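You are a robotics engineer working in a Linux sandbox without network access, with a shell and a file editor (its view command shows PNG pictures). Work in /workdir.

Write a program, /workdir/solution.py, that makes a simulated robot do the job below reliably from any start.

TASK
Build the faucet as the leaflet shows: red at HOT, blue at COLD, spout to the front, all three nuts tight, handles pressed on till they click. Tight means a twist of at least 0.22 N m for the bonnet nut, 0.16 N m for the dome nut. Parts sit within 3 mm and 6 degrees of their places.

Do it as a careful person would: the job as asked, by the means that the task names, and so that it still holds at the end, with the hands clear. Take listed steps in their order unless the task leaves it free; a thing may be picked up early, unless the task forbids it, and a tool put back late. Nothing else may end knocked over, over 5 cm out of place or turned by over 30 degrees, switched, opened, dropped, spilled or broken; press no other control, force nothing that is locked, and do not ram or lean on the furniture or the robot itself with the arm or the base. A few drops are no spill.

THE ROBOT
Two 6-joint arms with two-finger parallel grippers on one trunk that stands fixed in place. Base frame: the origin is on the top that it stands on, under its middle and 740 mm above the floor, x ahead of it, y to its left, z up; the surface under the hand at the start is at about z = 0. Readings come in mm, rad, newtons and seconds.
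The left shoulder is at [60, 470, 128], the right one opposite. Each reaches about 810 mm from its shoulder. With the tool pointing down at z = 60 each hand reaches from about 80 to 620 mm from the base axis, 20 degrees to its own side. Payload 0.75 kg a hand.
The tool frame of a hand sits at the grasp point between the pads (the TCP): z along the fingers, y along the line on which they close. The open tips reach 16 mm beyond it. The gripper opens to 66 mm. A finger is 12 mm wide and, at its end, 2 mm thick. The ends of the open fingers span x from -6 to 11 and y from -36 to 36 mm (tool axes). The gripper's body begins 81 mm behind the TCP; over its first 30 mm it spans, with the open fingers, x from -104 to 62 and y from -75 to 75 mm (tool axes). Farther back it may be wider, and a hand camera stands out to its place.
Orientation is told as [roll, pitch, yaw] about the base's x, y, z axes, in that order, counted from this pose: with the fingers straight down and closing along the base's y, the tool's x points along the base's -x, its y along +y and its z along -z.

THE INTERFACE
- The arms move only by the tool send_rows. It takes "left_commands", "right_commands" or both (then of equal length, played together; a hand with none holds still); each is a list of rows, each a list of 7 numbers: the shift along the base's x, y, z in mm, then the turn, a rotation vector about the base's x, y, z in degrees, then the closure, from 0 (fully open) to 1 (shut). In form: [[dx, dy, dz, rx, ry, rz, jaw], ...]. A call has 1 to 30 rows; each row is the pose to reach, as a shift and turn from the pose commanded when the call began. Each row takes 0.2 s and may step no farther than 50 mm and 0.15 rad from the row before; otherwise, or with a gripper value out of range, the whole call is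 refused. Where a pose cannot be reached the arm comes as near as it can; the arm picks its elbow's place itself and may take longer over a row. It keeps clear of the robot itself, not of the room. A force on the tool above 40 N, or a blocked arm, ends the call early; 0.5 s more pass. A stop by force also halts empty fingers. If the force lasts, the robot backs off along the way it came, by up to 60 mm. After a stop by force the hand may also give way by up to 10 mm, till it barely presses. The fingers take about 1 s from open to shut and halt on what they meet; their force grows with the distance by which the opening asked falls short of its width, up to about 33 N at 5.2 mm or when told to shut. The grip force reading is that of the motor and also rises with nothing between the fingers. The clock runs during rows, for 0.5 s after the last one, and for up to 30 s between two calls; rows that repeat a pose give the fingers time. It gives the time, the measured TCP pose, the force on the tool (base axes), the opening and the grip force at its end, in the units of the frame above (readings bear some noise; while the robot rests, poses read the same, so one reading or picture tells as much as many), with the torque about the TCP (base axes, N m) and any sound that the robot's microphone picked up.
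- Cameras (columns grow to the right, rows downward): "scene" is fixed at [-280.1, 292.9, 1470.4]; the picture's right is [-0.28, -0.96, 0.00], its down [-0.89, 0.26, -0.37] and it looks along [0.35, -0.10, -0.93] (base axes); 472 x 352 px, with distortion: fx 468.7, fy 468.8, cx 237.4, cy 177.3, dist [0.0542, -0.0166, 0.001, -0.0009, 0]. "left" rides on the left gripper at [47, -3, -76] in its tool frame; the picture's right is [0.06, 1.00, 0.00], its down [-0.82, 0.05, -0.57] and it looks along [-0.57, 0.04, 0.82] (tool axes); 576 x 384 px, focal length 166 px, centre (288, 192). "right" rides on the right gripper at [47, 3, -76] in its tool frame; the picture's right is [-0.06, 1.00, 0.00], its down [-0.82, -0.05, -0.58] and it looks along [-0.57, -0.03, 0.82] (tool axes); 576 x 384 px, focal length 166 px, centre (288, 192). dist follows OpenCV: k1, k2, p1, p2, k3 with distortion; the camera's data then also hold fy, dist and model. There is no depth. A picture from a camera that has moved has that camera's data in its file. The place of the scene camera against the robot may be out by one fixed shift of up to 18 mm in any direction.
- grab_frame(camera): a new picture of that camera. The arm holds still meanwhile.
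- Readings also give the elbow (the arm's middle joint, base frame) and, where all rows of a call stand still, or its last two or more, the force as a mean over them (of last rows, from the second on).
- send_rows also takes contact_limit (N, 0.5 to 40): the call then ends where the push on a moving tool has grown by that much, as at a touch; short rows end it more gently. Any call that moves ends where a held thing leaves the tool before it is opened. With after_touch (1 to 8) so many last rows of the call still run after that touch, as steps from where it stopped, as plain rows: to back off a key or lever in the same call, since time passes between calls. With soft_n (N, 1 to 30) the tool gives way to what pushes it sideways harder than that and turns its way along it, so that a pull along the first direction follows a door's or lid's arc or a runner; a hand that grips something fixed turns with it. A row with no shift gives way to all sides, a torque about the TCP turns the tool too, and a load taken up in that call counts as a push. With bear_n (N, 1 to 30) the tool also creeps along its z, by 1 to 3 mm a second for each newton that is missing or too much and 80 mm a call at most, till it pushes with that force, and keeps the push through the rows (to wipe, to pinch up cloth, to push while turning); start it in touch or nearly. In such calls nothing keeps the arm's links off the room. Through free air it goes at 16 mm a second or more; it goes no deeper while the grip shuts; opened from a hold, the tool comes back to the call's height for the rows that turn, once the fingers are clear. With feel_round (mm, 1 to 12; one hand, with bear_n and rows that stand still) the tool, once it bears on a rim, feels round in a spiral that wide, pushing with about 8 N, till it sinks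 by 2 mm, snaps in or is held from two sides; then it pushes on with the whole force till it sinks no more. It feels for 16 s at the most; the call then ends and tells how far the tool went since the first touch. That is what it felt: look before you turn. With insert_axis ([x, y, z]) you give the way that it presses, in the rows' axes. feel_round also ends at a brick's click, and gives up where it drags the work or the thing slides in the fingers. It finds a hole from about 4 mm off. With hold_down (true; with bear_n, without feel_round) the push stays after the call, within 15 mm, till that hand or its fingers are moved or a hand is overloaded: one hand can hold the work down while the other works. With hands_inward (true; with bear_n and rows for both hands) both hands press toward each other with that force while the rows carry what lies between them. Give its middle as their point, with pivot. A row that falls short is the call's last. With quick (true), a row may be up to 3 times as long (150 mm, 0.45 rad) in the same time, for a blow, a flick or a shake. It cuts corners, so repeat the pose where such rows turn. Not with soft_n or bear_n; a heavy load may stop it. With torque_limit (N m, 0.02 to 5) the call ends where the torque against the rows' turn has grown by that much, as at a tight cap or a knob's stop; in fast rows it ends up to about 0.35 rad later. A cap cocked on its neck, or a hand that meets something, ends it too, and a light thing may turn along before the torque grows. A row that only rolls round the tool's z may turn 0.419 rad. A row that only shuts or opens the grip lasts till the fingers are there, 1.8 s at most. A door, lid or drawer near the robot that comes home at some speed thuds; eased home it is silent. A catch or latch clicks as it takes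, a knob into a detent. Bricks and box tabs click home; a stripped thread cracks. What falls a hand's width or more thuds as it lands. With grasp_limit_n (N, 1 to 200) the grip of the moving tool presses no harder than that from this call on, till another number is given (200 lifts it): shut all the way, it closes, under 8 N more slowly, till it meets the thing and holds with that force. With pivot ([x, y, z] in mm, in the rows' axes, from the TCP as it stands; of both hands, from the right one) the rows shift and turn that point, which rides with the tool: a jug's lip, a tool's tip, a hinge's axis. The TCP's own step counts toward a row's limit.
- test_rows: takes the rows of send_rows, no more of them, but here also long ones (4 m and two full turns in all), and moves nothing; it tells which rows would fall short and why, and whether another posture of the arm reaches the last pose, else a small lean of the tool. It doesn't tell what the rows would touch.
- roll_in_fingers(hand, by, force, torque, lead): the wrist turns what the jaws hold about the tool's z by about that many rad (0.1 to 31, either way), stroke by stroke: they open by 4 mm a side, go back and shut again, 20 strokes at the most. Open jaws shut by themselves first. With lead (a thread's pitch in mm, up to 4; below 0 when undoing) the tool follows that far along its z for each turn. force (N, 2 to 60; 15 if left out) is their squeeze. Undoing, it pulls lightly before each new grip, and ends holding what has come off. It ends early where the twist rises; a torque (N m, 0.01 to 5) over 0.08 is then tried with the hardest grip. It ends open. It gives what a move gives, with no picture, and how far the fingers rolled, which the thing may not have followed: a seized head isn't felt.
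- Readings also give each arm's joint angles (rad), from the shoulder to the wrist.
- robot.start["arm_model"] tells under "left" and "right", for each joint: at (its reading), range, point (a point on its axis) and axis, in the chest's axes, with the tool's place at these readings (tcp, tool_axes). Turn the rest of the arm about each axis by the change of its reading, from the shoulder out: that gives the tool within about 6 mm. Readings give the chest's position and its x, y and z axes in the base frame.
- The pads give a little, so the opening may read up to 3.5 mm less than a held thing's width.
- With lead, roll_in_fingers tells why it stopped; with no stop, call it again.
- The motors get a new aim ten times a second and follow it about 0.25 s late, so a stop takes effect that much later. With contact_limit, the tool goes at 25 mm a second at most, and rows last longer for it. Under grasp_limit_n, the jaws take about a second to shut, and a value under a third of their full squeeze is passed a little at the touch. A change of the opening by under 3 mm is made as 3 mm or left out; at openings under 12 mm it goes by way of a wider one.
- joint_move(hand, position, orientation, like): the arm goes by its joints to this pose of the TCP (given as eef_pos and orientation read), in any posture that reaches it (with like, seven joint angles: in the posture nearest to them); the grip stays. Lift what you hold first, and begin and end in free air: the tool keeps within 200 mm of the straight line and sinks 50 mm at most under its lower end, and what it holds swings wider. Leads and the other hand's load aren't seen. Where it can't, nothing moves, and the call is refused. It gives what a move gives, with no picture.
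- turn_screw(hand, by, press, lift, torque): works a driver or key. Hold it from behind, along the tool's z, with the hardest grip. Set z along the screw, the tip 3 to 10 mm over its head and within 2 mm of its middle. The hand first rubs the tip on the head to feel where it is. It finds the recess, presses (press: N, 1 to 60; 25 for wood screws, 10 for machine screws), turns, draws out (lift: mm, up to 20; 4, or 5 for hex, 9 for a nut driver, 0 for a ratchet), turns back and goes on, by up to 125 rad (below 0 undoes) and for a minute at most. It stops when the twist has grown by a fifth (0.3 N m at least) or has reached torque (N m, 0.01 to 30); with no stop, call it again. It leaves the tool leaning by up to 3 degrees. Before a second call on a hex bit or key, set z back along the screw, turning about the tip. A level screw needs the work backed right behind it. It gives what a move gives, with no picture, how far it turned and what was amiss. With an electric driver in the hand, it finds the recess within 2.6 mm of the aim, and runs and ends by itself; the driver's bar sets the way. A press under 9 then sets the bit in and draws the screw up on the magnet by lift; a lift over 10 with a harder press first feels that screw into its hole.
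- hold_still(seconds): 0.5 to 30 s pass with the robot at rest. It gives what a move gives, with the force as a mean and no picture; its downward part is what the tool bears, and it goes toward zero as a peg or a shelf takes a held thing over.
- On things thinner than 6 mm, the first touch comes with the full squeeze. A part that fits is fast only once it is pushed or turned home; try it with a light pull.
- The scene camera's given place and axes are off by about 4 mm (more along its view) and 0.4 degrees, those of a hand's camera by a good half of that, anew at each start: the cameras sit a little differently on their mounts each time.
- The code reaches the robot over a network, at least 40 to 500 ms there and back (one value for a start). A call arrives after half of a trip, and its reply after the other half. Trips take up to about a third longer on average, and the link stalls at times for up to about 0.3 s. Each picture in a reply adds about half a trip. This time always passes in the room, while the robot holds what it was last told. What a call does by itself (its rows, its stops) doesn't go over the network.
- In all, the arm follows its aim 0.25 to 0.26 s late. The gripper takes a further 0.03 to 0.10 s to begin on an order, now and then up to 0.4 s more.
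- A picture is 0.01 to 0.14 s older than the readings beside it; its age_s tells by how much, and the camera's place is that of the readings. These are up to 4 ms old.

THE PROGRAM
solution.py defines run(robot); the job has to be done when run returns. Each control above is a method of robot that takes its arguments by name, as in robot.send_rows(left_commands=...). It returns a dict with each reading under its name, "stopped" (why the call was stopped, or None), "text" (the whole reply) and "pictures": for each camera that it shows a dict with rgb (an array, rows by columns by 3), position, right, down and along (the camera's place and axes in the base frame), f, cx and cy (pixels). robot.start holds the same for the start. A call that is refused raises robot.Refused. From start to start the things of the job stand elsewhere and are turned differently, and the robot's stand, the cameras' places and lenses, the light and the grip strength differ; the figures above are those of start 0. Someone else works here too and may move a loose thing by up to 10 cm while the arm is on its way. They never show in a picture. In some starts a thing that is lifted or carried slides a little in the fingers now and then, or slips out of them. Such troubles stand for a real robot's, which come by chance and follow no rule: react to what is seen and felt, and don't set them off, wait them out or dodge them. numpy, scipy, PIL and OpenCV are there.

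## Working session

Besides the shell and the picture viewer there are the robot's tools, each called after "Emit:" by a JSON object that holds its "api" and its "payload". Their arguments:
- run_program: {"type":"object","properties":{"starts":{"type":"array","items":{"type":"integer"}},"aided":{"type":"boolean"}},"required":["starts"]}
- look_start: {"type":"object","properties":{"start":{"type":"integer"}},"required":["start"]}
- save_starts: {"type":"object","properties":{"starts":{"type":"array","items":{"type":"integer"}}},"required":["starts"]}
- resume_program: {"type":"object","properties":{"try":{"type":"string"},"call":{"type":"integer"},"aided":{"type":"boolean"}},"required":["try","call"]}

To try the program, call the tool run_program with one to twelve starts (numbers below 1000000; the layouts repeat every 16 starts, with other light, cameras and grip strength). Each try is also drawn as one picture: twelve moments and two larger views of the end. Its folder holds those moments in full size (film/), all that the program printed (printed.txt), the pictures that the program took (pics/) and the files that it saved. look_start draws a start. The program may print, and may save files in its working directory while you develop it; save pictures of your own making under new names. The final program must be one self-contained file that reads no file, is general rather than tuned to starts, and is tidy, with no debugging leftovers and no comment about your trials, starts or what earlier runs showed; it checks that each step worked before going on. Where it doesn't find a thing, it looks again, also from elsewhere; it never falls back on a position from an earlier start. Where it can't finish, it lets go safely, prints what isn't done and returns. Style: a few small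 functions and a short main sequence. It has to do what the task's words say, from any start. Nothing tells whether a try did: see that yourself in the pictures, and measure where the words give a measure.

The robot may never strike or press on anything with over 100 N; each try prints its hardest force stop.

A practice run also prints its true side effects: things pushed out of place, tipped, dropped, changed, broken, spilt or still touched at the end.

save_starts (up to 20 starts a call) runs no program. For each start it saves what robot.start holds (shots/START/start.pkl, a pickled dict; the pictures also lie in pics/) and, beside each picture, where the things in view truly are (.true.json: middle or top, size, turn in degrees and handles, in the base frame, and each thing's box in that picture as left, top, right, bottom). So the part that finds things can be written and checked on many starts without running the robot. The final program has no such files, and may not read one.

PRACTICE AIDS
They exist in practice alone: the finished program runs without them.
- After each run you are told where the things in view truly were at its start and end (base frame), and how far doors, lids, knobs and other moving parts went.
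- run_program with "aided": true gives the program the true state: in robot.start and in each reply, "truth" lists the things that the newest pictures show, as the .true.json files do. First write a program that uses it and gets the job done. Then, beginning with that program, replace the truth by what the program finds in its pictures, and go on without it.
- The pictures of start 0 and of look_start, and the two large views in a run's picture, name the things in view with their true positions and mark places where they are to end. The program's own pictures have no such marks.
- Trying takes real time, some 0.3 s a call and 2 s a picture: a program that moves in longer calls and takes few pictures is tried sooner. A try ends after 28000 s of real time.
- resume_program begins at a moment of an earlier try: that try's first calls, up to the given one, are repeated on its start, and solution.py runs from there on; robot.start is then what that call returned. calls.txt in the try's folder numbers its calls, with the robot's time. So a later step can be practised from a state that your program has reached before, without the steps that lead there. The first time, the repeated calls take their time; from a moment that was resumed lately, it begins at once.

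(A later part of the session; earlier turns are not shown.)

```bash
cd /workdir; cat src/c0_view.py src/c1_shapes.py src/c2_models.py src/c4_fit.py
```

```text
# ---------------------------------------------------------------- pictures

RED, BLUE, BRASS, GREY, WOOD, TABLE, OTHER = range(7)
CHROME = GREY + 6
# Corners of one finger: tool x, distance outward from its pad, tool z.
FINGER = np.array([(-1.6, -0.2, 15), (8.8, -0.2, 15.8), (8.8, 2, 15.8), (-22, 4.5, -45), (26, 7, -38), (25, 26, -38),
                   (29, 26, -48), (-20, 6, -68), (22, 45, -68), (-20, 90, -68)])
# The outline that an open finger shows to its hand's camera, in the tool frame.
FINGER_OUTLINE = np.array([(19.72, 55.4, -38), (8.55, 33.33, 15.38), (-1.13, 32.95, 14.5), (-19.04, 37.52, -40)])


class View:
    """A hand camera's picture, with the camera's place corrected by its arm's calibration."""

    def __init__(self, arm, picture):
        self.arm, self.rgb, self.gap = arm, picture["rgb"], arm.gap
        self.focal = picture["f"]
        self.centre = np.array([picture["cx"], picture["cy"]]) - 0.5
        self.reported, self.read_pose = camera_frame(picture), arm.read_pose()
        self.locate()

    def locate(self):
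        self.joints = inverse(self.arm.side, self.reported @ np.linalg.inv(self.arm.mount))
        self.tool = forward(self.arm.side, self.joints + self.arm.errors[:6])
        self.camera = self.tool @ self.arm.true_mount()
        self.eye = self.camera[:3, 3]

    @cached_property
    def free(self):
        return self.clear_of_fingers(1)

    def logs(self):
        return np.log(cv2.GaussianBlur(self.rgb.astype(np.float32), (0, 0), 0.6) + 20)

    def tints(self):
        logs = self.logs()
        return logs[..., ::2] - logs[..., 1:2]

    @cached_property
    def paints(self):
        """How much each pixel looks like each paint, judged against the table's colour."""
        a, b = np.moveaxis(cv2.GaussianBlur(self.tints(), (0, 0), 0.5) - self.arm.table_tint, 2, 0)
        red, blue, brass = ramp(np.minimum(a, a + b), 0.1, 0.22), ramp(b, 0.29, 0.39), ramp(-a - b, 0.14, 0.22)
        plain = (1 - red) * (1 - blue) * (1 - brass)
        grey = plain * ramp(b - a, 0.16, 0.26)
        wood = (plain - grey) * ramp(-a - b, 0.025, 0.055)
        return packed([red, blue, brass, grey, wood, plain - grey - wood])

    @cached_property
    def slopes(self):
        logs = self.logs()
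        return packed([cv2.Scharr(logs, -1, *order, scale=1 / 32) for order in ((1, 0), (0, 1))])

    def project(self, points):
        local = (np.asarray(points) - self.eye) @ self.camera[:3, :3]
        return self.centre + self.focal * local[..., :2] / np.maximum(local[..., 2:], 1e-3)

    def local_rays(self, pixels):
        flat = (np.asarray(pixels, float) - self.centre) / self.focal
        return unit(np.concatenate([flat, np.ones_like(flat[..., :1])], axis=-1))

    def sample(self, image, points):
        return read_pixels(image, self.project(points))

    def clear_of_fingers(self, margin):
        mask = np.ones(self.rgb.shape[:2], np.uint8)
        for sign in (-1, 1):
            corners = self.project(apply(self.tool, (FINGER + [0, self.gap / 2, 0]) * [1, sign, 1]))
            cv2.fillConvexPoly(mask, cv2.convexHull(np.round(corners).astype(np.int32)), 0)
        mask[-25:] = 0
        return cv2.erode(mask, np.ones((2 * margin + 1,) * 2), borderValue=0)


def ramp(x, low, high):
    return np.clip((x - low) / (high - low), 0, 1)


def camera_frame(picture):
    axes = np.array([picture["right"], picture["down"], picture["along"]]).T
    return frame(picture["position"], Rotation.from_matrix(axes).as_matrix())


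def packed(layers):
    """Layers of a picture in fixed point, which read_pixels undoes."""
    return (np.dstack(layers) * 8192).astype(np.int16)


def read_pixels(image, pixels):
    flat = np.clip(pixels, -9, 9999).astype(np.float32).reshape(-1, 2)
    padded = np.resize(flat, (len(flat) // 512 + 1, 512, 2))
    values = cv2.remap(image, padded, None, cv2.INTER_LINEAR).reshape(-1, *image.shape[2:])
    values = values[:len(flat)].reshape(*pixels.shape[:-1], *image.shape[2:])
    return values / np.float32(8192) if image.dtype == np.int16 else values


# ------------------------------------------------------------------ shapes

class Lathe:
    """A solid of revolution. The profile lists (radius, height, paint of the next face) anticlockwise."""

    def __init__(self, profile, pose=None):
        self.pose = np.eye(4) if pose is None else pose
        self.back = np.linalg.inv(self.pose)
        self.corners = np.array([p[:2] for p in profile], float)
        self.paints = np.array([p[2] for p in profile])
        self.sides = np.roll(self.corners, -1, axis=0) - self.corners
        self.normals = unit(self.sides[:, ::-1] * [1, -1])
        self.real = self.corners[:, 0] + self.corners[:, 0] + self.sides[:, 0] > 0
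        self.low = self.corners[:, 1].min() - 8
        self.field = self.distance_field()

    def distance_field(self):
        width, height = (4 * (self.corners.max(0) - [0, self.low] + 8)).astype(int)
        solid = np.zeros((height, width), np.uint8)
        cv2.fillPoly(solid, [np.round(4 * (self.corners - [0, self.low])).astype(np.int32)], 1)
        inside, outside = (cv2.distanceTransform(m, cv2.DIST_L2, cv2.DIST_MASK_PRECISE) for m in (solid, 1 - solid))
        return (outside - np.maximum(inside - 1, 0)) / 4

    def distance(self, points):
        p = apply(self.back, points)
        r, z = 4 * np.hypot(p[..., 0], p[..., 1]), 4 * (p[..., 2] - self.low)
        row, column = np.clip(z, 0, len(self.field) - 1), np.minimum(r, self.field.shape[1] - 1)
        return self.field[(row + 0.5).astype(int), (column + 0.5).astype(int)] + np.hypot(r - column, z - row) / 4

    def edges(self, eye, step):
        """Points and directions of the rims and outlines that show from the eye."""
        eye = apply(self.back, eye)
        points, directions = [], []
        for k, (r, z) in enumerate(self.corners):
            before, after = self.normals[k - 1], self.normals[k]
            if r > 0:
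                out = circle(max(int(6.3 * r / step), 8))
                sight = np.column_stack([out @ eye - r, np.full(len(out), eye[2] - z)])
                sharp = before @ after < 0.75 or self.paints[k - 1] != self.paints[k]
                keep = ((sight @ before > 0) != (sight @ after > 0)) | (sharp & (sight @ after > 0))
                points.append(r * out[keep] + z * UP)
                directions.append(np.cross(UP, out[keep]))
            cosine = (after[0] * r - after[1] * (eye[2] - z)) / max(after[0] * np.hypot(*eye[:2]), 1e-6)
            if self.real[k] and after[0] > 0.05 and abs(cosine) < 1:
                along = self.corners[k] + np.outer(midpoints(np.linalg.norm(self.sides[k]), step), self.sides[k])
                for sign in (-1, 1):
                    out = turn_z(heading(eye) + sign * np.arccos(cosine))[:, 0]
                    points.append(along @ [out, UP])
                    directions.append(np.tile(unit(self.sides[k] @ [out, UP]), (len(along), 1)))
        return apply(self.pose, np.concatenate(points)), np.concatenate(directions) @ self.pose[:3, :3].T

    def skin(self, step):
        """Points spread over the surface, with their normals and paints."""
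        rows = []
        for corner, side, normal, paint in zip(*(a[self.real] for a in (self.corners, self.sides, self.normals, self.paints))):
            for r, z in corner + np.outer(midpoints(np.linalg.norm(side), step), side):
                out = circle(max(int(6.3 * r / step), 3))
                rows.append(np.column_stack([r * out + z * UP, normal[0] * out + normal[1] * UP, np.full(len(out), paint)]))
        rows = np.concatenate(rows)
        return apply(self.pose, rows[:, :3]), rows[:, 3:6] @ self.pose[:3, :3].T, rows[:, 6].astype(int)


class Slab:
    """An upright block, with its ends rounded by the given radius."""

    def __init__(self, centre, size, paint=OTHER, radius=0.0):
        self.centre, self.half, self.paint, self.radius = np.array(centre, float), np.array(size) / 2, paint, radius

    def distance(self, points):
        d = np.abs(points - self.centre) - self.half + [self.radius, self.radius, 0]
        flat = np.linalg.norm(np.maximum(d[..., :2], 0), axis=-1) + np.minimum(d[..., :2].max(-1), 0) - self.radius
        return np.hypot(np.maximum(flat, 0), np.maximum(d[..., 2], 0)) + np.minimum(np.maximum(flat, d[..., 2]), 0)

    def outline(self, step):
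        points, normals = [], []
        for k in range(4):
            axes = turn_z(k * np.pi / 2)
            a, b = np.abs(self.half @ axes)[:2] - self.radius
            for t in midpoints(2 * b, step) if b else []:
                points.append(axes @ [a + self.radius, b * (2 * t - 1), 0])
                normals.append(axes[:, 0])
            for t in midpoints(1.57 * self.radius, step) if self.radius else []:
                normals.append(axes @ turn_z(t * np.pi / 2)[:, 0])
                points.append(axes @ [a, b, 0] + self.radius * normals[-1])
        return np.array(points) + self.centre, np.array(normals)

    def edges(self, eye, step):
        points, normals = self.outline(3 * step)
        lift = self.half[2] * UP
        return np.concatenate([points + lift, points - lift]), np.tile(np.cross(UP, normals), (2, 1))

    def skin(self, step):
        x, y = np.meshgrid(*((2 * midpoints(2 * h, 3 * step) - 1) * h for h in self.half[:2]))
        top = self.centre + np.column_stack([x.ravel(), y.ravel(), np.full(x.size, self.half[2])])
        top = top[self.distance(top) < 0.1]
        return top, np.tile(UP, (len(top), 1)), np.full(len(top), self.paint)


class Shape:
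    """Solids joined into one rigid thing."""

    def __init__(self, *solids):
        self.solids = solids
        points, normals, paints = (np.concatenate(a) for a in zip(*(solid.skin(2.5) for solid in solids)))
        outer = self.distance(points + 0.6 * normals) > 0.2
        self.points, self.normals, self.paints = points[outer], normals[outer], paints[outer]
        self.middle = (points.min(0) + points.max(0)) / 2
        self.size = np.linalg.norm(points - self.middle, axis=1).max()

    def distance(self, points):
        return np.min([solid.distance(points) for solid in self.solids], axis=0)

    def edges(self, eye, step):
        return (np.concatenate(a) for a in zip(*(solid.edges(eye, step) for solid in self.solids)))


def circle(count):
    angles = (np.arange(count) + 0.5) * 2 * np.pi / count
    return np.column_stack([np.cos(angles), np.sin(angles), np.zeros(count)])


def midpoints(length, step):
    count = max(round(length / step), 1)
    return (np.arange(count) + 0.5) / count


def rod(start, end, radius, paint):
    start, end = np.array(start, float), np.array(end, float)
    length = np.linalg.norm(end - start)
    profile = [(0, 0, paint), (radius, 0, paint), (radius, length, paint), (0, length, paint)]
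    return Lathe(profile, frame(start, swivel(UP, end - start)))


def swivel(a, b):
    """The shortest turn from one direction to another."""
    return Rotation.align_vectors([b], [a])[0].as_matrix()


# ------------------------------------------------- the things of the job

SEAT_SPACING = 101.6
PIPE = unit(np.array([123.0, 0.0, 55.0]))


def cartridge_shape(paint):
    return Shape(Lathe([(0, 0, paint), (7.5, 0, paint), (8.5, 1, paint), (8.5, 17, BRASS), (11, 17, BRASS), (11, 19, BRASS),
                        (8, 19, paint), (8, 32, paint), (7, 33, paint), (3.8, 33, BRASS), (3.8, 48, BRASS), (3, 49, BRASS),
                        (0, 49, BRASS)]))


def handle_shape(paint):
    hub = Lathe([(4, 0, paint), (10, 0, paint), (11, 8, paint), (11, 25, paint), (10.3, 26, paint), (9.3, 26, GREY), (0, 26, OTHER),
                 (0, 14, OTHER), (4, 14, OTHER)])
    spoke = [(0, 9, paint), (3.6, 9, paint), (3.6, 21, paint), (5, 24, paint), (5, 26.5, paint), (3.5, 29, paint), (0, 30, paint)]
    return Shape(hub, *(Lathe(spoke, frame(20 * UP, turn_z(k * np.pi / 2) @ turn_y(np.pi / 2))) for k in range(4)))


def base_shape():
    seat = [(0, 55, BRASS), (12, 55, BRASS), (12, 64, BRASS), (13.3, 65, BRASS), (13.3, 73.5, BRASS), (12, 75, BRASS),
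            (9.5, 75, BRASS), (9.3, 60, BRASS), (0, 60, BRASS)]
    post = [(0, 55, GREY), (21.5, 55, GREY), (21.5, 66, GREY), (12, 66, BRASS), (12, 113, BRASS), (10.5, 115, BRASS),
            (8, 115, BRASS), (8, 124.5, BRASS), (6.5, 126, BRASS), (0, 126, BRASS)]
    return Shape(Slab((0, 0, 20), (300, 110, 40), WOOD), Slab((0, 0, 50), (262, 58, 20), GREY, 29), Lathe(post),
                 *(Lathe(seat, frame((x, 0, 0))) for x in (-SEAT_SPACING, SEAT_SPACING)),
                 *(rod((x, -42, 39), (x, -42, 40.3), 6.8, paint) for x, paint in ((-124.7, RED), (124.7, BLUE))))


def spout_shape():
    hub = Lathe([(12.3, 0, CHROME), (19.5, 0, CHROME), (19.5, 43, CHROME), (12.3, 43, OTHER)])
    bends = [(15, 0, 21.5), (53, 0, 25.5), (176, 0, 80.5), (186, 0, 79), (190.5, 0, 70), (190.5, 0, 56)]
    return Shape(hub, *(rod(a, b, 8.2, CHROME) for a, b in zip(bends, bends[1:])), rod((190.5, 0, 38), (190.5, 0, 57), 10.8, CHROME))


def fittings_shape():
    """The sockets and pegs on the parts board."""
    socket = [(9, 12, WOOD), (12.5, 12, WOOD), (12.5, 22, WOOD), (9, 22, WOOD)]
    return Shape(*(Lathe(socket, frame((x, -35, 0))) for x in (-9, 67)),
                 rod((100, 38, 12), (100, 38, 40), 11.5, WOOD), rod((-90, 38, 12), (-90, 38, 50), 9, WOOD))


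SHAPES = {
    "base": base_shape(),
    "board": Shape(Slab((0, 0, 6), (280, 150, 12), WOOD)),
    "fittings": fittings_shape(),
    "leaflet": Shape(Slab((148.5, 0, -1), (297, 420, 2), GREY)),
    "hot cartridge": cartridge_shape(RED),
    "cold cartridge": cartridge_shape(BLUE),
    "bonnet nut": Shape(Lathe([(13.5, 0, BRASS), (16.6, 0, BRASS), (16.6, 15, BRASS), (16, 16, BRASS), (8.5, 16, OTHER),
                               (8.5, 13, OTHER), (13.5, 13, OTHER)])),
    "bell cover": Shape(Lathe([(23, 0, CHROME), (25.5, 0, CHROME), (25.5, 2.5, CHROME), (23, 8, CHROME), (21, 20, CHROME),
                               (18.5, 28, CHROME), (8.5, 28, OTHER), (8.5, 23, OTHER), (18, 23, OTHER)])),
    "bearing ring": Shape(Lathe([(12.4, 0, GREY), (19.5, 0, GREY), (19.5, 4, GREY), (12.4, 4, GREY)])),
    "spout": spout_shape(),
    "dome nut": Shape(Lathe([(8, 0, CHROME), (19, 0, CHROME), (19, 13, CHROME), (18, 16, GREY), (13, 19.7, GREY),
                             (0, 22, OTHER), (0, 13, OTHER), (8, 13, OTHER)])),
    "hot handle": handle_shape(RED),
    "cold handle": handle_shape(BLUE),
}


# ----------------------------------------------------------- model fitting

SIGHT_STEPS = np.geomspace(1.2, 130, 24)


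@dataclass(eq=False)
class Thing:
    name: str
    pose: np.ndarray
    shape: Shape = None
    score: tuple = (0.0, 0.0)

    def __post_init__(self):
        self.shape = self.shape or SHAPES[self.name]

    @property
    def at(self):
        return self.pose[:3, 3]

    @property
    def axis(self):
        return self.pose[:3, 2]

    @property
    def middle(self):
        return apply(self.pose, self.shape.middle)

    def moved(self, pose):
        return Thing(self.name, pose, self.shape)

    def distance(self, points):
        return self.shape.distance((points - self.at) @ self.pose[:3, :3])


def in_sight(view, points, things):
    """Which points the view shows, unhidden by the fingers or the things."""
    seen = view.sample(view.free, points) > 0
    for thing in things:
        rays = unit(view.eye - points)
        along = np.maximum(((thing.middle - points) * rays).sum(1), 0)
        near = seen & (np.linalg.norm(points + along[:, None] * rays - thing.middle, axis=1) < thing.shape.size)
        if near.any():
            depth = thing.distance(points[near, None] + rays[near, None] * SIGHT_STEPS[:, None])
            seen[near] = (depth.min(1) > -0.25) & (thing.distance(points[near]) > -0.4)
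    return seen


def visible_edges(thing, view, others):
    step = np.clip(np.linalg.norm(thing.middle - view.eye) / 70, 1.2, 4)
    points, directions = thing.shape.edges(apply(np.linalg.inv(thing.pose), view.eye), step)
    seen = in_sight(view, apply(thing.pose, points), [thing, *others])
    return points[seen], directions[seen]


def edge_pixels(view, pose, points, directions):
    """Where edges lie in the picture, and their normals there."""
    pixels = view.project(apply(pose, points))
    return pixels, unit(view.project(apply(pose, points + 0.1 * directions)) - pixels)[:, ::-1] * [1, -1]


def edge_strength(view, pixels, normals, offsets):
    """How clearly the picture has an edge with these normals, 0 to 1, at offsets along them."""
    slopes = read_pixels(view.slopes, pixels[:, None] + offsets[:, None] * normals[:, None])
    n = normals[:, None, None].astype(np.float32)
    across = ((slopes[..., :3] * n[..., 0] + slopes[..., 3:] * n[..., 1]) ** 2).sum(-1)
    strength = np.sqrt(np.maximum(across - 2 * ((slopes ** 2).sum(-1) - across), 0))
    return strength / (strength + 0.04)


def nearest_edges(view, pixels, normals, reach):
    """For each model point, the offset to the picture's best edge nearby, and that edge's strength."""
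    offsets = np.arange(-2 * reach - 1, 2 * reach + 1.01, 0.5)
    strength = edge_strength(view, pixels, normals, offsets)
    before, here, after = strength[:, :-2], strength[:, 1:-1], strength[:, 2:]
    merit = here * ((here > before) & (here >= after)) * np.exp(-0.25 * (offsets[1:-1] / reach) ** 2)
    best = np.arange(len(pixels)), merit.argmax(1)
    refine = 0.25 * (after - before)[best] / np.maximum((2 * here - before - after)[best], 1e-4)
    return offsets[1:-1][best[1]] + np.clip(refine, -0.3, 0.3), merit[best]


def fit(thing, views, spread, others=(), pivot=None, reaches=(3, 2, 1.2, 0.8)):
    """Moves a thing until its edges lie on those of the pictures.

    The spread tells how far it may shift along, and turn about, each axis of the pivot frame."""
    pivot = frame(thing.middle) if pivot is None else pivot
    basis = np.kron(np.eye(2), pivot[:3, :3]) * spread
    start, centre, x = thing, pivot[:3, 3], np.zeros(6)
    for reach in reaches:
        edges = [visible_edges(thing, view, others) for view in views]
        for _ in range(2):
            rows, misses, weights = [np.zeros((0, 6))], [[]], [[]]
            for view, (points, directions) in zip(views, edges):
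                if len(points) > 5:
                    pixels, normals = edge_pixels(view, thing.pose, points, directions)
                    miss, weight = nearest_edges(view, pixels, normals, reach)
                    world = apply(thing.pose, points)
                    pull = np.column_stack([((view.project(world + 0.1 * e) - pixels) * normals).sum(1) * 10 for e in np.eye(3)])
                    rows.append(np.hstack([pull, np.cross(world - centre, pull)]) @ basis)
                    misses.append(miss)
                    weights.append(weight ** 2)
            rows, misses, weights = map(np.concatenate, (rows, misses, weights))
            step = np.zeros(6)
            for _ in range(5):
                weighted = rows.T * weights / (1 + ((misses - rows @ step) / (0.5 * reach)) ** 2)
                step = np.linalg.solve(weighted @ rows + np.eye(6), weighted @ misses - x)
            x += step
            twist = basis @ x
            thing = start.moved(frame(centre + twist[:3], turn(twist[3:])) @ frame(-centre) @ start.pose)
    return thing
```

```bash
cd /workdir; cat src/c5_find.py src/c6_calib.py src/c7_world.py src/d_tour.py
```

```text
# ---------------------------------------------------------- finding things

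CELL = 2.0
GRID = plane_grid([-40, -360, 0], [0, CELL, 0], [CELL, 0, 0], 560, 380)


def paint_map(views, height):
    """The paints that the views show on a level plane; the nearest view counts most."""
    strips = []
    for points in np.array_split(GRID + height * UP, 20):
        total, weights = 0, 1e-6
        for view in views:
            pixels = view.project(points)
            weight = read_pixels(view.free, pixels) * (4e4 / ((points - view.eye) ** 2).sum(-1)) ** 1.5
            total, weights = total + read_pixels(view.paints, pixels) * weight[..., None], weights + weight
        strips.append((total / weights[..., None]).astype(np.float16))
    return np.concatenate(strips)


level_map = lru_cache(8)(paint_map)


def disc(radius):
    size = 2 * int(radius / CELL) + 1
    return cv2.getStructuringElement(cv2.MORPH_ELLIPSE, (size, size))


def patches(layer, radius):
    """Middles of the round patches in a map, the clearest first."""
    inner, outer = (cv2.filter2D(layer.astype(np.float32), -1, disc(r) / disc(r).sum()) for r in (radius, 1.42 * radius + 3))
    contrast = np.pad((inner - outer)[10:-10, 10:-10], 10)
    peaks = (contrast == cv2.dilate(contrast, disc(12))) & (contrast > 0.04)
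    return GRID[peaks][np.argsort(-contrast[peaks])]


def painted_skin(shape, poses, count):
    """Points of the skin whose paint is known, in each pose, with their normals and paints."""
    painted = np.flatnonzero(shape.paints != OTHER)
    chosen = painted[(np.arange(count) * 0.618 % 1 * len(painted)).astype(int)]
    turned = np.swapaxes(poses[:, :3, :3], 1, 2)
    return shape.points[chosen] @ turned + poses[:, None, :3, 3], shape.normals[chosen] @ turned, shape.paints[chosen]


def paint_shown(view, points, normals, paints):
    """How large each skin point is in the view, and how much it has its paint. Chrome is grey where it mirrors the room."""
    pixels, rays = view.project(points), view.eye - points
    distance = np.linalg.norm(rays, axis=-1)
    facing = (rays * normals).sum(-1) / distance
    telling = (paints != CHROME) | (2 * facing * normals[..., 2] - rays[..., 2] / distance > 0.1)
    size = np.maximum(facing, 0) * telling * read_pixels(view.free, pixels) / distance ** 2
    return size, read_pixels(view.paints, pixels)[:, np.arange(len(paints)), paints % 6]


def likeness(shape, poses, views, count):
    """For each pose, how much more of the shape's skin shows its own paint than does not."""
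    skin = painted_skin(shape, poses, count)
    return sum((size * (shown - 0.4)).sum(1) for size, shown in (paint_shown(view, *skin) for view in views))


def likeliest(name, poses, views, count=200):
    poses = np.array(poses)
    chunks = np.array_split(poses, len(poses) * count // 20000 + 1)
    return Thing(name, poses[np.argmax(np.concatenate([likeness(SHAPES[name], chunk, views, count) for chunk in chunks]))])


def rate(thing, views, others=()):
    """How clearly the views show the thing's edges and its paints, each from 0 to 1."""
    edges, paints = np.array([0, 1e-5]), np.array([0, 1e-5])
    skin = painted_skin(thing.shape, thing.pose[None], 400)
    for view in views:
        points, directions = visible_edges(thing, view, others)
        if len(points) > 5:
            strength = edge_strength(view, *edge_pixels(view, thing.pose, points, directions), np.array([-0.7, 0, 0.7]))
            edges += np.array([strength.max(1).sum(), len(points)]) / np.sum((view.eye - thing.middle) ** 2)
        size, shown = paint_shown(view, *skin)
        size = size[0] * in_sight(view, skin[0][0] + 0.3 * skin[1][0], [thing, *others])
        paints += [size @ shown[0], size.sum()]
    return edges[0] / edges[1], paints[0] / paints[1]


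def best_views(views, point, others=(), count=5):
    """The nearest views that have a point in sight."""
    seeing = [view for view in views if in_sight(view, np.array([point], float), others)[0]]
    return sorted(seeing, key=lambda view: np.linalg.norm(view.eye - point))[:count]


def spread_out(pose, reach, step, yaws):
    """The pose shifted over a square and turned by each of the yaws, in degrees."""
    shifts = np.arange(-reach, reach + 0.1, step)
    return [frame(pose[:3, 3] + [x, y, 0], turn_z(np.radians(yaw)) @ pose[:3, :3])
            for x in shifts for y in shifts for yaw in yaws]


def find_large(name, poses, views):
    thing = likeliest(name, poses, views)
    thing = likeliest(name, spread_out(thing.pose, 12, 4, (-4, -2, 0, 2, 4)), views, 600)
    return fit(thing, views, [8, 8, 1, 0, 0, 0.06], reaches=(4, 3, 2, 1.2))


def find_base(views):
    seats = patches(paint_map(views, 72)[..., BRASS], 14)[:25]
    poses = [frame((a + b) / 2, turn_z(heading(b - a))) for a, b in itertools.combinations(seats, 2)
             if abs(np.linalg.norm(b - a) - 2 * SEAT_SPACING) < 16]
    if not poses:
        raise Trouble("the base is not in sight")
    base = find_large("base", poses, views)
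    dots = apply(base.pose, [(x, y, 40) for y in (-42, 42) for x in (-124.7, 124.7)])
    shown = sum(view.sample(view.paints, dots) * in_sight(view, dots + UP, [base])[:, None] for view in views)
    if shown[0, RED] + shown[1, BLUE] < shown[3, RED] + shown[2, BLUE]:
        base = base.moved(base.pose @ frame(axes=turn_z(np.pi)))
    return base


def find_board(views):
    places = patches(paint_map(views, 12)[..., WOOD], 80)[:3]
    board = find_large("board", [p for at in places for p in spread_out(frame(at), 60, 20, range(0, 180, 10))], views)
    return max(board, board.moved(board.pose @ frame(axes=turn_z(np.pi))), key=lambda way: rate(Thing("fittings", way.pose), views)[0])


def find_leaflet(views):
    return find_large("leaflet", spread_out(frame((520, 170, 0), turn_y(np.radians(-62.5))), 120, 15, (-5, 0, 5)), views)


@dataclass
class Look:
    """How a part shows from above in one of the ways it can rest."""
    paint: int
    spot: tuple
    radius: float
    yaws: int = 1
    lean: tuple = (0, 0, 0)


def cartridge_looks(paint):
    return [Look(paint, (0, 0, 26), 10), Look(paint, (0, 0, 16), 12, 24, (0, 104, 0)), Look(paint, (0, 0, 16), 12, 24, (0, 78, 0))]


def handle_looks(paint):
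    return [Look(paint, (0, 0, 21), 26, 36), Look(paint, (0, 0, 16), 26, 36, (0, 180, 0))]


LOOKS = {
    "spout": [Look(GREY, (0, 0, 43), 19, 120), Look(GREY, (0, 0, 43), 19, 120, (0, 17, 0)),
              Look(GREY, (0, 0, 21), 20, 120, (90, 2.5, 0)), Look(GREY, (0, 0, 21), 20, 120, (-90, 2.5, 0))],
    "hot handle": handle_looks(RED),
    "cold handle": handle_looks(BLUE),
    "hot cartridge": cartridge_looks(RED),
    "cold cartridge": cartridge_looks(BLUE),
    "bonnet nut": [Look(BRASS, (0, 0, 14), 17), Look(BRASS, (0, 0, 2), 17, 1, (0, 180, 0))],
    "bearing ring": [Look(GREY, (0, 0, 4), 20)],
    "bell cover": [Look(GREY, (0, 0, 28), 19)],
    "dome nut": [Look(GREY, (0, 0, 18), 17), Look(GREY, (0, 0, 0), 19, 1, (0, 180, 0))],
}


# ------------------------------------------------------------- calibration

def plane_features(view, grid):
    """Features of the picture as laid flat on a plane: their cells, turns, descriptors and rays."""
    grey = cv2.cvtColor(view.rgb, cv2.COLOR_RGB2GRAY)
    grey = cv2.convertScaleAbs(grey, alpha=230 / np.percentile(grey, 99))
    mask = cv2.erode(view.sample(view.clear_of_fingers(10), grid), np.ones((9, 9)))
    keys, descriptors = cv2.SIFT_create(900, contrastThreshold=0.02).detectAndCompute(view.sample(grey, grid), mask)
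    if len(keys) < 10:
        return None
    cells = np.array([key.pt for key in keys]) - 0.25
    points = grid[0, 0] + cells @ [grid[0, 1] - grid[0, 0], grid[1, 0] - grid[0, 0]]
    return cells, np.radians([key.angle for key in keys]), descriptors, view.local_rays(view.project(points))


def match_features(a, b):
    """Pairs of rays to the same spots of a plane, from two pictures."""
    near = (np.linalg.norm(a[0][:, None] - b[0], axis=2) < 90) & (np.abs(wrap(a[1][:, None] - b[1])) < 0.5)
    best = cv2.BFMatcher().knnMatch(a[2], b[2], 2, mask=near.astype(np.uint8))
    pairs = np.array([(m[0].queryIdx, m[0].trainIdx) for m in best if len(m) == 2 and m[0].distance < 0.72 * m[1].distance])
    if len(pairs) < 12:
        return None
    inliers = cv2.findHomography(a[0][pairs[:, 0]], b[0][pairs[:, 1]], cv2.RANSAC, 2.5)[1]
    if inliers is None or inliers.sum() < 12:
        return None
    pairs = pairs[inliers.ravel() > 0]
    return a[3][pairs[:, 0]], b[3][pairs[:, 1]]


def shared_rays(views):
    """All matches among the views: the two views' numbers and the two rays of each."""
    leaflet = plane_grid([500, 480, -30], [0, -1.2, 0], [0.41, 0, 1.13], 500, 280)
    table = plane_grid([0, 680, 15], [0, -1.5, 0], [1.5, 0, 0], 800, 420)
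    found = []
    for grid in (leaflet, table):
        features = [plane_features(view, grid) for view in views]
        for i, j in itertools.combinations(range(len(views)), 2):
            rays = features[i] and features[j] and match_features(features[i], features[j])
            if rays:
                found.append((np.tile([i, j], (len(rays[0]), 1)), *rays))
    if not found:
        raise Trouble("the pictures have nothing in common")
    return [np.concatenate(column) for column in zip(*found)]


def edge_marks(view, pose, points, directions, reach):
    """Model points, where the picture has them, and the edges' normals scaled by their clearness."""
    pixels, normals = edge_pixels(view, pose, points, directions)
    miss, weight = nearest_edges(view, pixels, normals, reach)
    return points, pixels + miss[:, None] * normals, normals * weight[:, None]


def model_marks(views, things, reach):
    """Edge marks of the things and of the fingers, with the numbers of their views and bodies."""
    sides = [(a * [1, s, 1], (b - a) * [1, s, 1]) for a, b in zip(FINGER_OUTLINE, FINGER_OUTLINE[1:]) for s in (-1, 1)]
    fingers = np.array([(start + t * side, unit(side)) for start, side in sides for t in (0.2, 0.4, 0.6, 0.8)])
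    marks = []
    for i, view in enumerate(views):
        marks.append((np.tile([i, len(things) + i], (len(fingers), 1)), *edge_marks(view, view.tool, *fingers.swapaxes(0, 1), reach)))
        for k, thing in enumerate(things):
            points, directions = visible_edges(thing, view, [other for other in things if other is not thing])
            if len(points) > 20 and np.linalg.norm(thing.middle - view.eye) < 500:
                chosen = slice(None, None, len(points) // int(thing.shape.size / 2 + 10) + 1)
                marks.append((np.tile([i, k], (len(points[chosen]), 1)),
                              *edge_marks(view, thing.pose, points[chosen], directions[chosen], reach)))
    return [np.concatenate(column) for column in zip(*marks)]


def calibrate(arms, views, matches, things=(), stages=((0.05, 4), (0.015, 3), (0.005, 2), (0.002, 1))):
    """Finds the joints' zero errors and the cameras' mounts that make matched rays meet and models fit.

    The things stay at their heights; they are returned as shifted and turned."""
    pairs, first, second = matches
    spread = np.r_[np.tile([0.04] * 6 + [2.5] * 3 + [0.003] * 3, 2), np.tile([20, 20, 0.1], len(things))]
    focals, centres = np.array([[view.focal] for view in views]), np.array([view.centre for view in views])

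    def apply_guess(x):
        values = x * spread
        for arm, errors in zip(arms, values[:24].reshape(2, -1)):
            arm.errors = errors
        for view in views:
            view.locate()
        return [thing.moved(frame(thing.at + [dx, dy, 0], turn_z(yaw) @ thing.pose[:3, :3]))
                for thing, (dx, dy, yaw) in zip(things, values[24:].reshape(-1, 3))]

    def misses(x, noise, reach, numbers, points, pixels, normals):
        bodies = np.array([thing.pose for thing in apply_guess(x)] + [view.tool for view in views])
        cameras = np.array([view.camera for view in views])
        a, b = (np.einsum("nij,nj->ni", cameras[k, :3, :3], rays) for k, rays in zip(pairs.T, (first, second)))
        base = unit(cameras[pairs[:, 1], :3, 3] - cameras[pairs[:, 0], :3, 3])
        normal = np.cross(base, a)
        apart = (normal * b).sum(1) / np.sqrt((normal ** 2).sum(1) + (np.cross(base, b) ** 2).sum(1))
        local = (np.linalg.inv(cameras)[:, None] @ bodies)[numbers[:, 0], numbers[:, 1]]
        local = np.einsum("nij,nj->ni", local[:, :3, :3], points) + local[:, :3, 3]
        seen = centres[numbers[:, 0]] + focals[numbers[:, 0]] * local[:, :2] / local[:, 2:]
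        return np.r_[apart / noise, ((seen - pixels) * normals).sum(1) / (0.5 * reach), 0.5 * x]

    x = np.r_[arms[0].errors, arms[1].errors, np.zeros(3 * len(things))] / spread
    for noise, reach in stages:
        marks = model_marks(views, apply_guess(x), reach)
        x = least_squares(misses, x, loss="cauchy", max_nfev=8, args=(noise, reach, *marks)).x
    return apply_guess(x)


# ------------------------------------------------------------------- world

BOARD_TOP, CLUTTER_HEIGHT = 12.0, 105.0


class Hull:
    """A convex obstacle: what lies behind all of its planes, each given by a point and a normal."""

    def __init__(self, *planes):
        self.normals = unit(np.array([normal for _, normal in planes], float))
        self.levels = np.array([np.dot(point, normal) for (point, _), normal in zip(planes, self.normals)])

    def distance(self, points):
        return (points @ self.normals.T - self.levels).max(-1)


class Clutter:
    """Unknown things on the table, taken as columns over their footprints."""

    def __init__(self, footprint):
        inside, outside = (cv2.distanceTransform(m, cv2.DIST_L2, 5) for m in (footprint, 1 - footprint))
        self.field = CELL * (outside - inside)

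    def distance(self, points):
        row, column = (np.clip((points[..., k] - GRID[0, 0, k]) / CELL + 0.5, 0, self.field.shape[k] - 1).astype(int) for k in (0, 1))
        return np.maximum(self.field[row, column], points[..., 2] - CLUTTER_HEIGHT)


def robot_body():
    foot = Shape(Lathe([(0, 0, OTHER), (105, 0, OTHER), (105, 10, OTHER), (68, 10, OTHER), (68, 85, OTHER),
                        (50, 85, OTHER), (50, 170, OTHER), (0, 170, OTHER)]))
    mast = Shape(rod((0, 0, 0), (0, 0, 35), 50, OTHER), rod((0, 0, 0), (0, 0, 105), 40, OTHER),
                 rod((0, 0, 90), (-80, -10, 550), 28, OTHER))
    return [Thing("mast", np.eye(4), mast)] + [Thing("foot", frame(at * [1, 1, 0]), foot) for at in SHOULDERS.values()]


def leaflet_stand(leaflet):
    """The space under the leaflet and its back leaf."""
    across, normal = leaflet.pose[:3, 1], leaflet.axis
    ridge = apply(leaflet.pose, [297, 0, 0])
    return Hull((ridge, normal), (ridge, unit(normal * [-1, -1, 0]) + [0, 0, 0.2]), (ridge, UP),
                (ridge + 212 * across, across), (ridge - 212 * across, -across))


def bare_map(views):
    """Where some view shows bare table or wood."""
    shown = (view.sample(view.paints[..., WOOD:] * view.free[..., None], GRID).sum(-1) for view in views)
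    return np.any([cv2.blur(layer, (5, 5)) > 0.8 for layer in shown], axis=0)


def find_wall(bare):
    """The wall along the table's left edge, if there is one within reach."""
    rows = (GRID[:, 0, 0] > 200) & (GRID[:, 0, 0] < 560)
    x, y = GRID[rows, 0, 0], (bare[rows] * GRID[rows, :, 1]).max(1) + 3
    slope = np.median((y[60:] - y[:-60]) / (x[60:] - x[:-60]))
    return Hull(((0, np.median(y - slope * x), 0), (slope, -1, 0)))


class World:
    """What is known of the table and the things on it."""

    def __init__(self, arms, views, base, board):
        self.arms, self.base, self.board, self.leaflet = arms, base, board, find_leaflet(views)
        self.fittings, self.loose, self.mounted = Thing("fittings", board.pose), [], []
        self.absent, self.last_seen = [], {}
        bare = bare_map(views)
        self.fixed, self.body = [find_wall(bare), leaflet_stand(self.leaflet)], robot_body()
        known = self.depth(GRID + 5 * UP) < 15
        footprint = ~bare & ~known & (paint_map(views, 0)[..., WOOD:].sum(-1) < 0.5)
        self.fixed.append(Clutter(cv2.morphologyEx(footprint.astype(np.uint8), cv2.MORPH_OPEN, disc(16))))

    @property
    def things(self):
        things = self.base, self.board, self.fittings, self.leaflet, *self.loose, *self.mounted
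        return [thing for thing in things if thing not in self.absent]

    def without(self, *things):
        """The world as it would be with some things taken away."""
        other = copy.copy(self)
        other.absent = [*self.absent, *things]
        return other

    def holding(self, part):
        """The world as it would be with a part added."""
        other = copy.copy(self)
        other.loose = [*self.loose, part]
        return other

    def place_base(self, base):
        """Takes a new pose of the base, with all that is on it."""
        change = base.pose @ np.linalg.inv(self.base.pose)
        for thing in (self.base, *self.mounted):
            thing.pose = change @ thing.pose

    def depth(self, points):
        """Distances of points from all that stands on the table, as far as they are small."""
        depth = np.min([obstacle.distance(points) for obstacle in self.fixed], axis=0)
        for thing in (*self.body, *self.things):
            near = np.sum((points - thing.middle) ** 2, axis=-1) < (thing.shape.size + 65) ** 2
            depth[near] = np.minimum(depth[near], thing.distance(points[near]))
        return depth

    def apart(self, points):
        """Distances of points from the loose parts, as seen from above."""
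        skins = [apply(part.pose, part.shape.points)[:, :2] for part in self.loose]
        return KDTree(np.concatenate([[(1e4, 0)], *skins])).query(points[..., :2])[0]

    def floors(self, name, points):
        """The heights at which a part may rest, each with a mask of the points where it may."""
        outside = self.board.distance(points * [1, 1, 0] + 6 * UP)
        floors = [(0.0, outside > -5), (BOARD_TOP, outside < 12)]
        floors += [(top, self.base.distance(points * [1, 1, 0] + (top - 10) * UP) < 0) for top in (40.0, 60.0) if name != "spout"]
        return floors + [(BOARD_TOP + 8, outside < 0)] * (name == "bearing ring")

    def candidates(self, name, views, near=None, reach=np.inf):
        """The ways in which a part may be lying about, each fitted to the views, the best first."""
        found = []
        for look in LOOKS[name]:
            axes = Rotation.from_euler("xyz", look.lean, degrees=True).as_matrix()
            lift = axes[2] @ look.spot - (SHAPES[name].points @ axes[2]).min()
            for k, (floor, _) in enumerate(self.floors(name, GRID[0, :1])):
                spots = patches(level_map(tuple(views), 5 * round((floor + lift) / 5))[..., look.paint], look.radius)
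                spots = spots[self.floors(name, spots)[k][1]] + (floor + lift) * UP
                if near is not None:
                    spots = spots[np.linalg.norm((spots - near)[:, :2], axis=1) < reach]
                room = np.minimum(self.depth(spots) - min(lift, look.radius) / 2, self.apart(spots) - 0.7 * look.radius)
                for spot in spots[room > 0][:6]:
                    poses = [frame(spot, turn_z(2 * np.pi * n / look.yaws) @ axes) @ frame(-np.array(look.spot))
                             for n in range(look.yaws)]
                    found += self.try_poses(name, look, poses, best_views(views, spot, self.things))
        return sorted(found, key=lambda thing: -np.prod(thing.score))

    def try_poses(self, name, look, poses, views):
        if look.yaws > 1:
            skins = painted_skin(SHAPES[name], np.array(poses), 60)[0]
            poses = [pose for pose, depth in zip(poses, self.depth(skins)) if np.percentile(depth, 15) > -5]
        if not poses or not views:
            return []
        thing = likeliest(name, poses, views)
        thing = likeliest(name, spread_out(thing.pose, 6, 3, (-3, 0, 3) if look.yaws > 1 else (0,)), views, 400)
        tilt = 0.1 if look.lean[1] % 180 else 0
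        thing = fit(thing, views, [3, 3, 0.3 + 15 * tilt, tilt, tilt, 0.1 * (look.yaws > 1)], self.things)
        thing.score = rate(thing, views, self.things)
        return [thing]


TOURS = {
    "left": [((330, 490, 250), 0, 12, 0), ((480, 460, 240), 0, 0, 10), ((440, 400, 240), -10, -12, -15),
             ((430, 330, 250), 12, 0, -110), ((480, 200, 250), 8, -10, 10), ((370, 70, 240), -10, 0, 55),
             ((200, 140, 230), 10, 0, -120), ((200, 260, 230), 0, 5, 0), ((350, 250, 220), -12, 0, -25),
             ((330, 450, 250), -8, 0, 70)],
    "right": [((540, -190, 230), 0, -15, 5), ((450, -60, 240), 10, -18, 50), ((290, -30, 230), -8, -8, 10),
              ((190, -130, 220), 0, 0, 45), ((190, -170, 230), 0, 0, 170), ((330, -130, 230), 12, 0, 140),
              ((480, -150, 230), -12, -12, 80), ((380, -190, 220), 10, 0, 15)],
}
PARKED = {"left": hand_pose((330, 440, 270), 0, 0, 0), "right": hand_pose((350, -430, 270), 0, 0, 0)}


def tour(arm):
    views = []
    for stop in TOURS[arm.side]:
        arm.swing(inverse(arm.side, hand_pose(*stop)), rest=2)
        views.append(arm.look())
    arm.swing(inverse(arm.side, PARKED[arm.side]))
    arm.mount = mean_frame([np.linalg.inv(view.read_pose) @ view.reported for view in views])
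    arm.table_tint = table_tint(views)
    return views


def table_tint(views):
    grid = plane_grid([120, 300, 0], [0, -10, 0], [10, 0, 0], 50, 38).reshape(-1, 3)
    tints = np.concatenate([view.sample(view.tints(), grid[view.sample(view.free, grid) > 0]) for view in views])
    tint = np.median(tints, axis=0)
    for _ in range(4):
        tint = np.median(tints[np.linalg.norm(tints - tint, axis=1) < 0.06], axis=0)
    return tint
```

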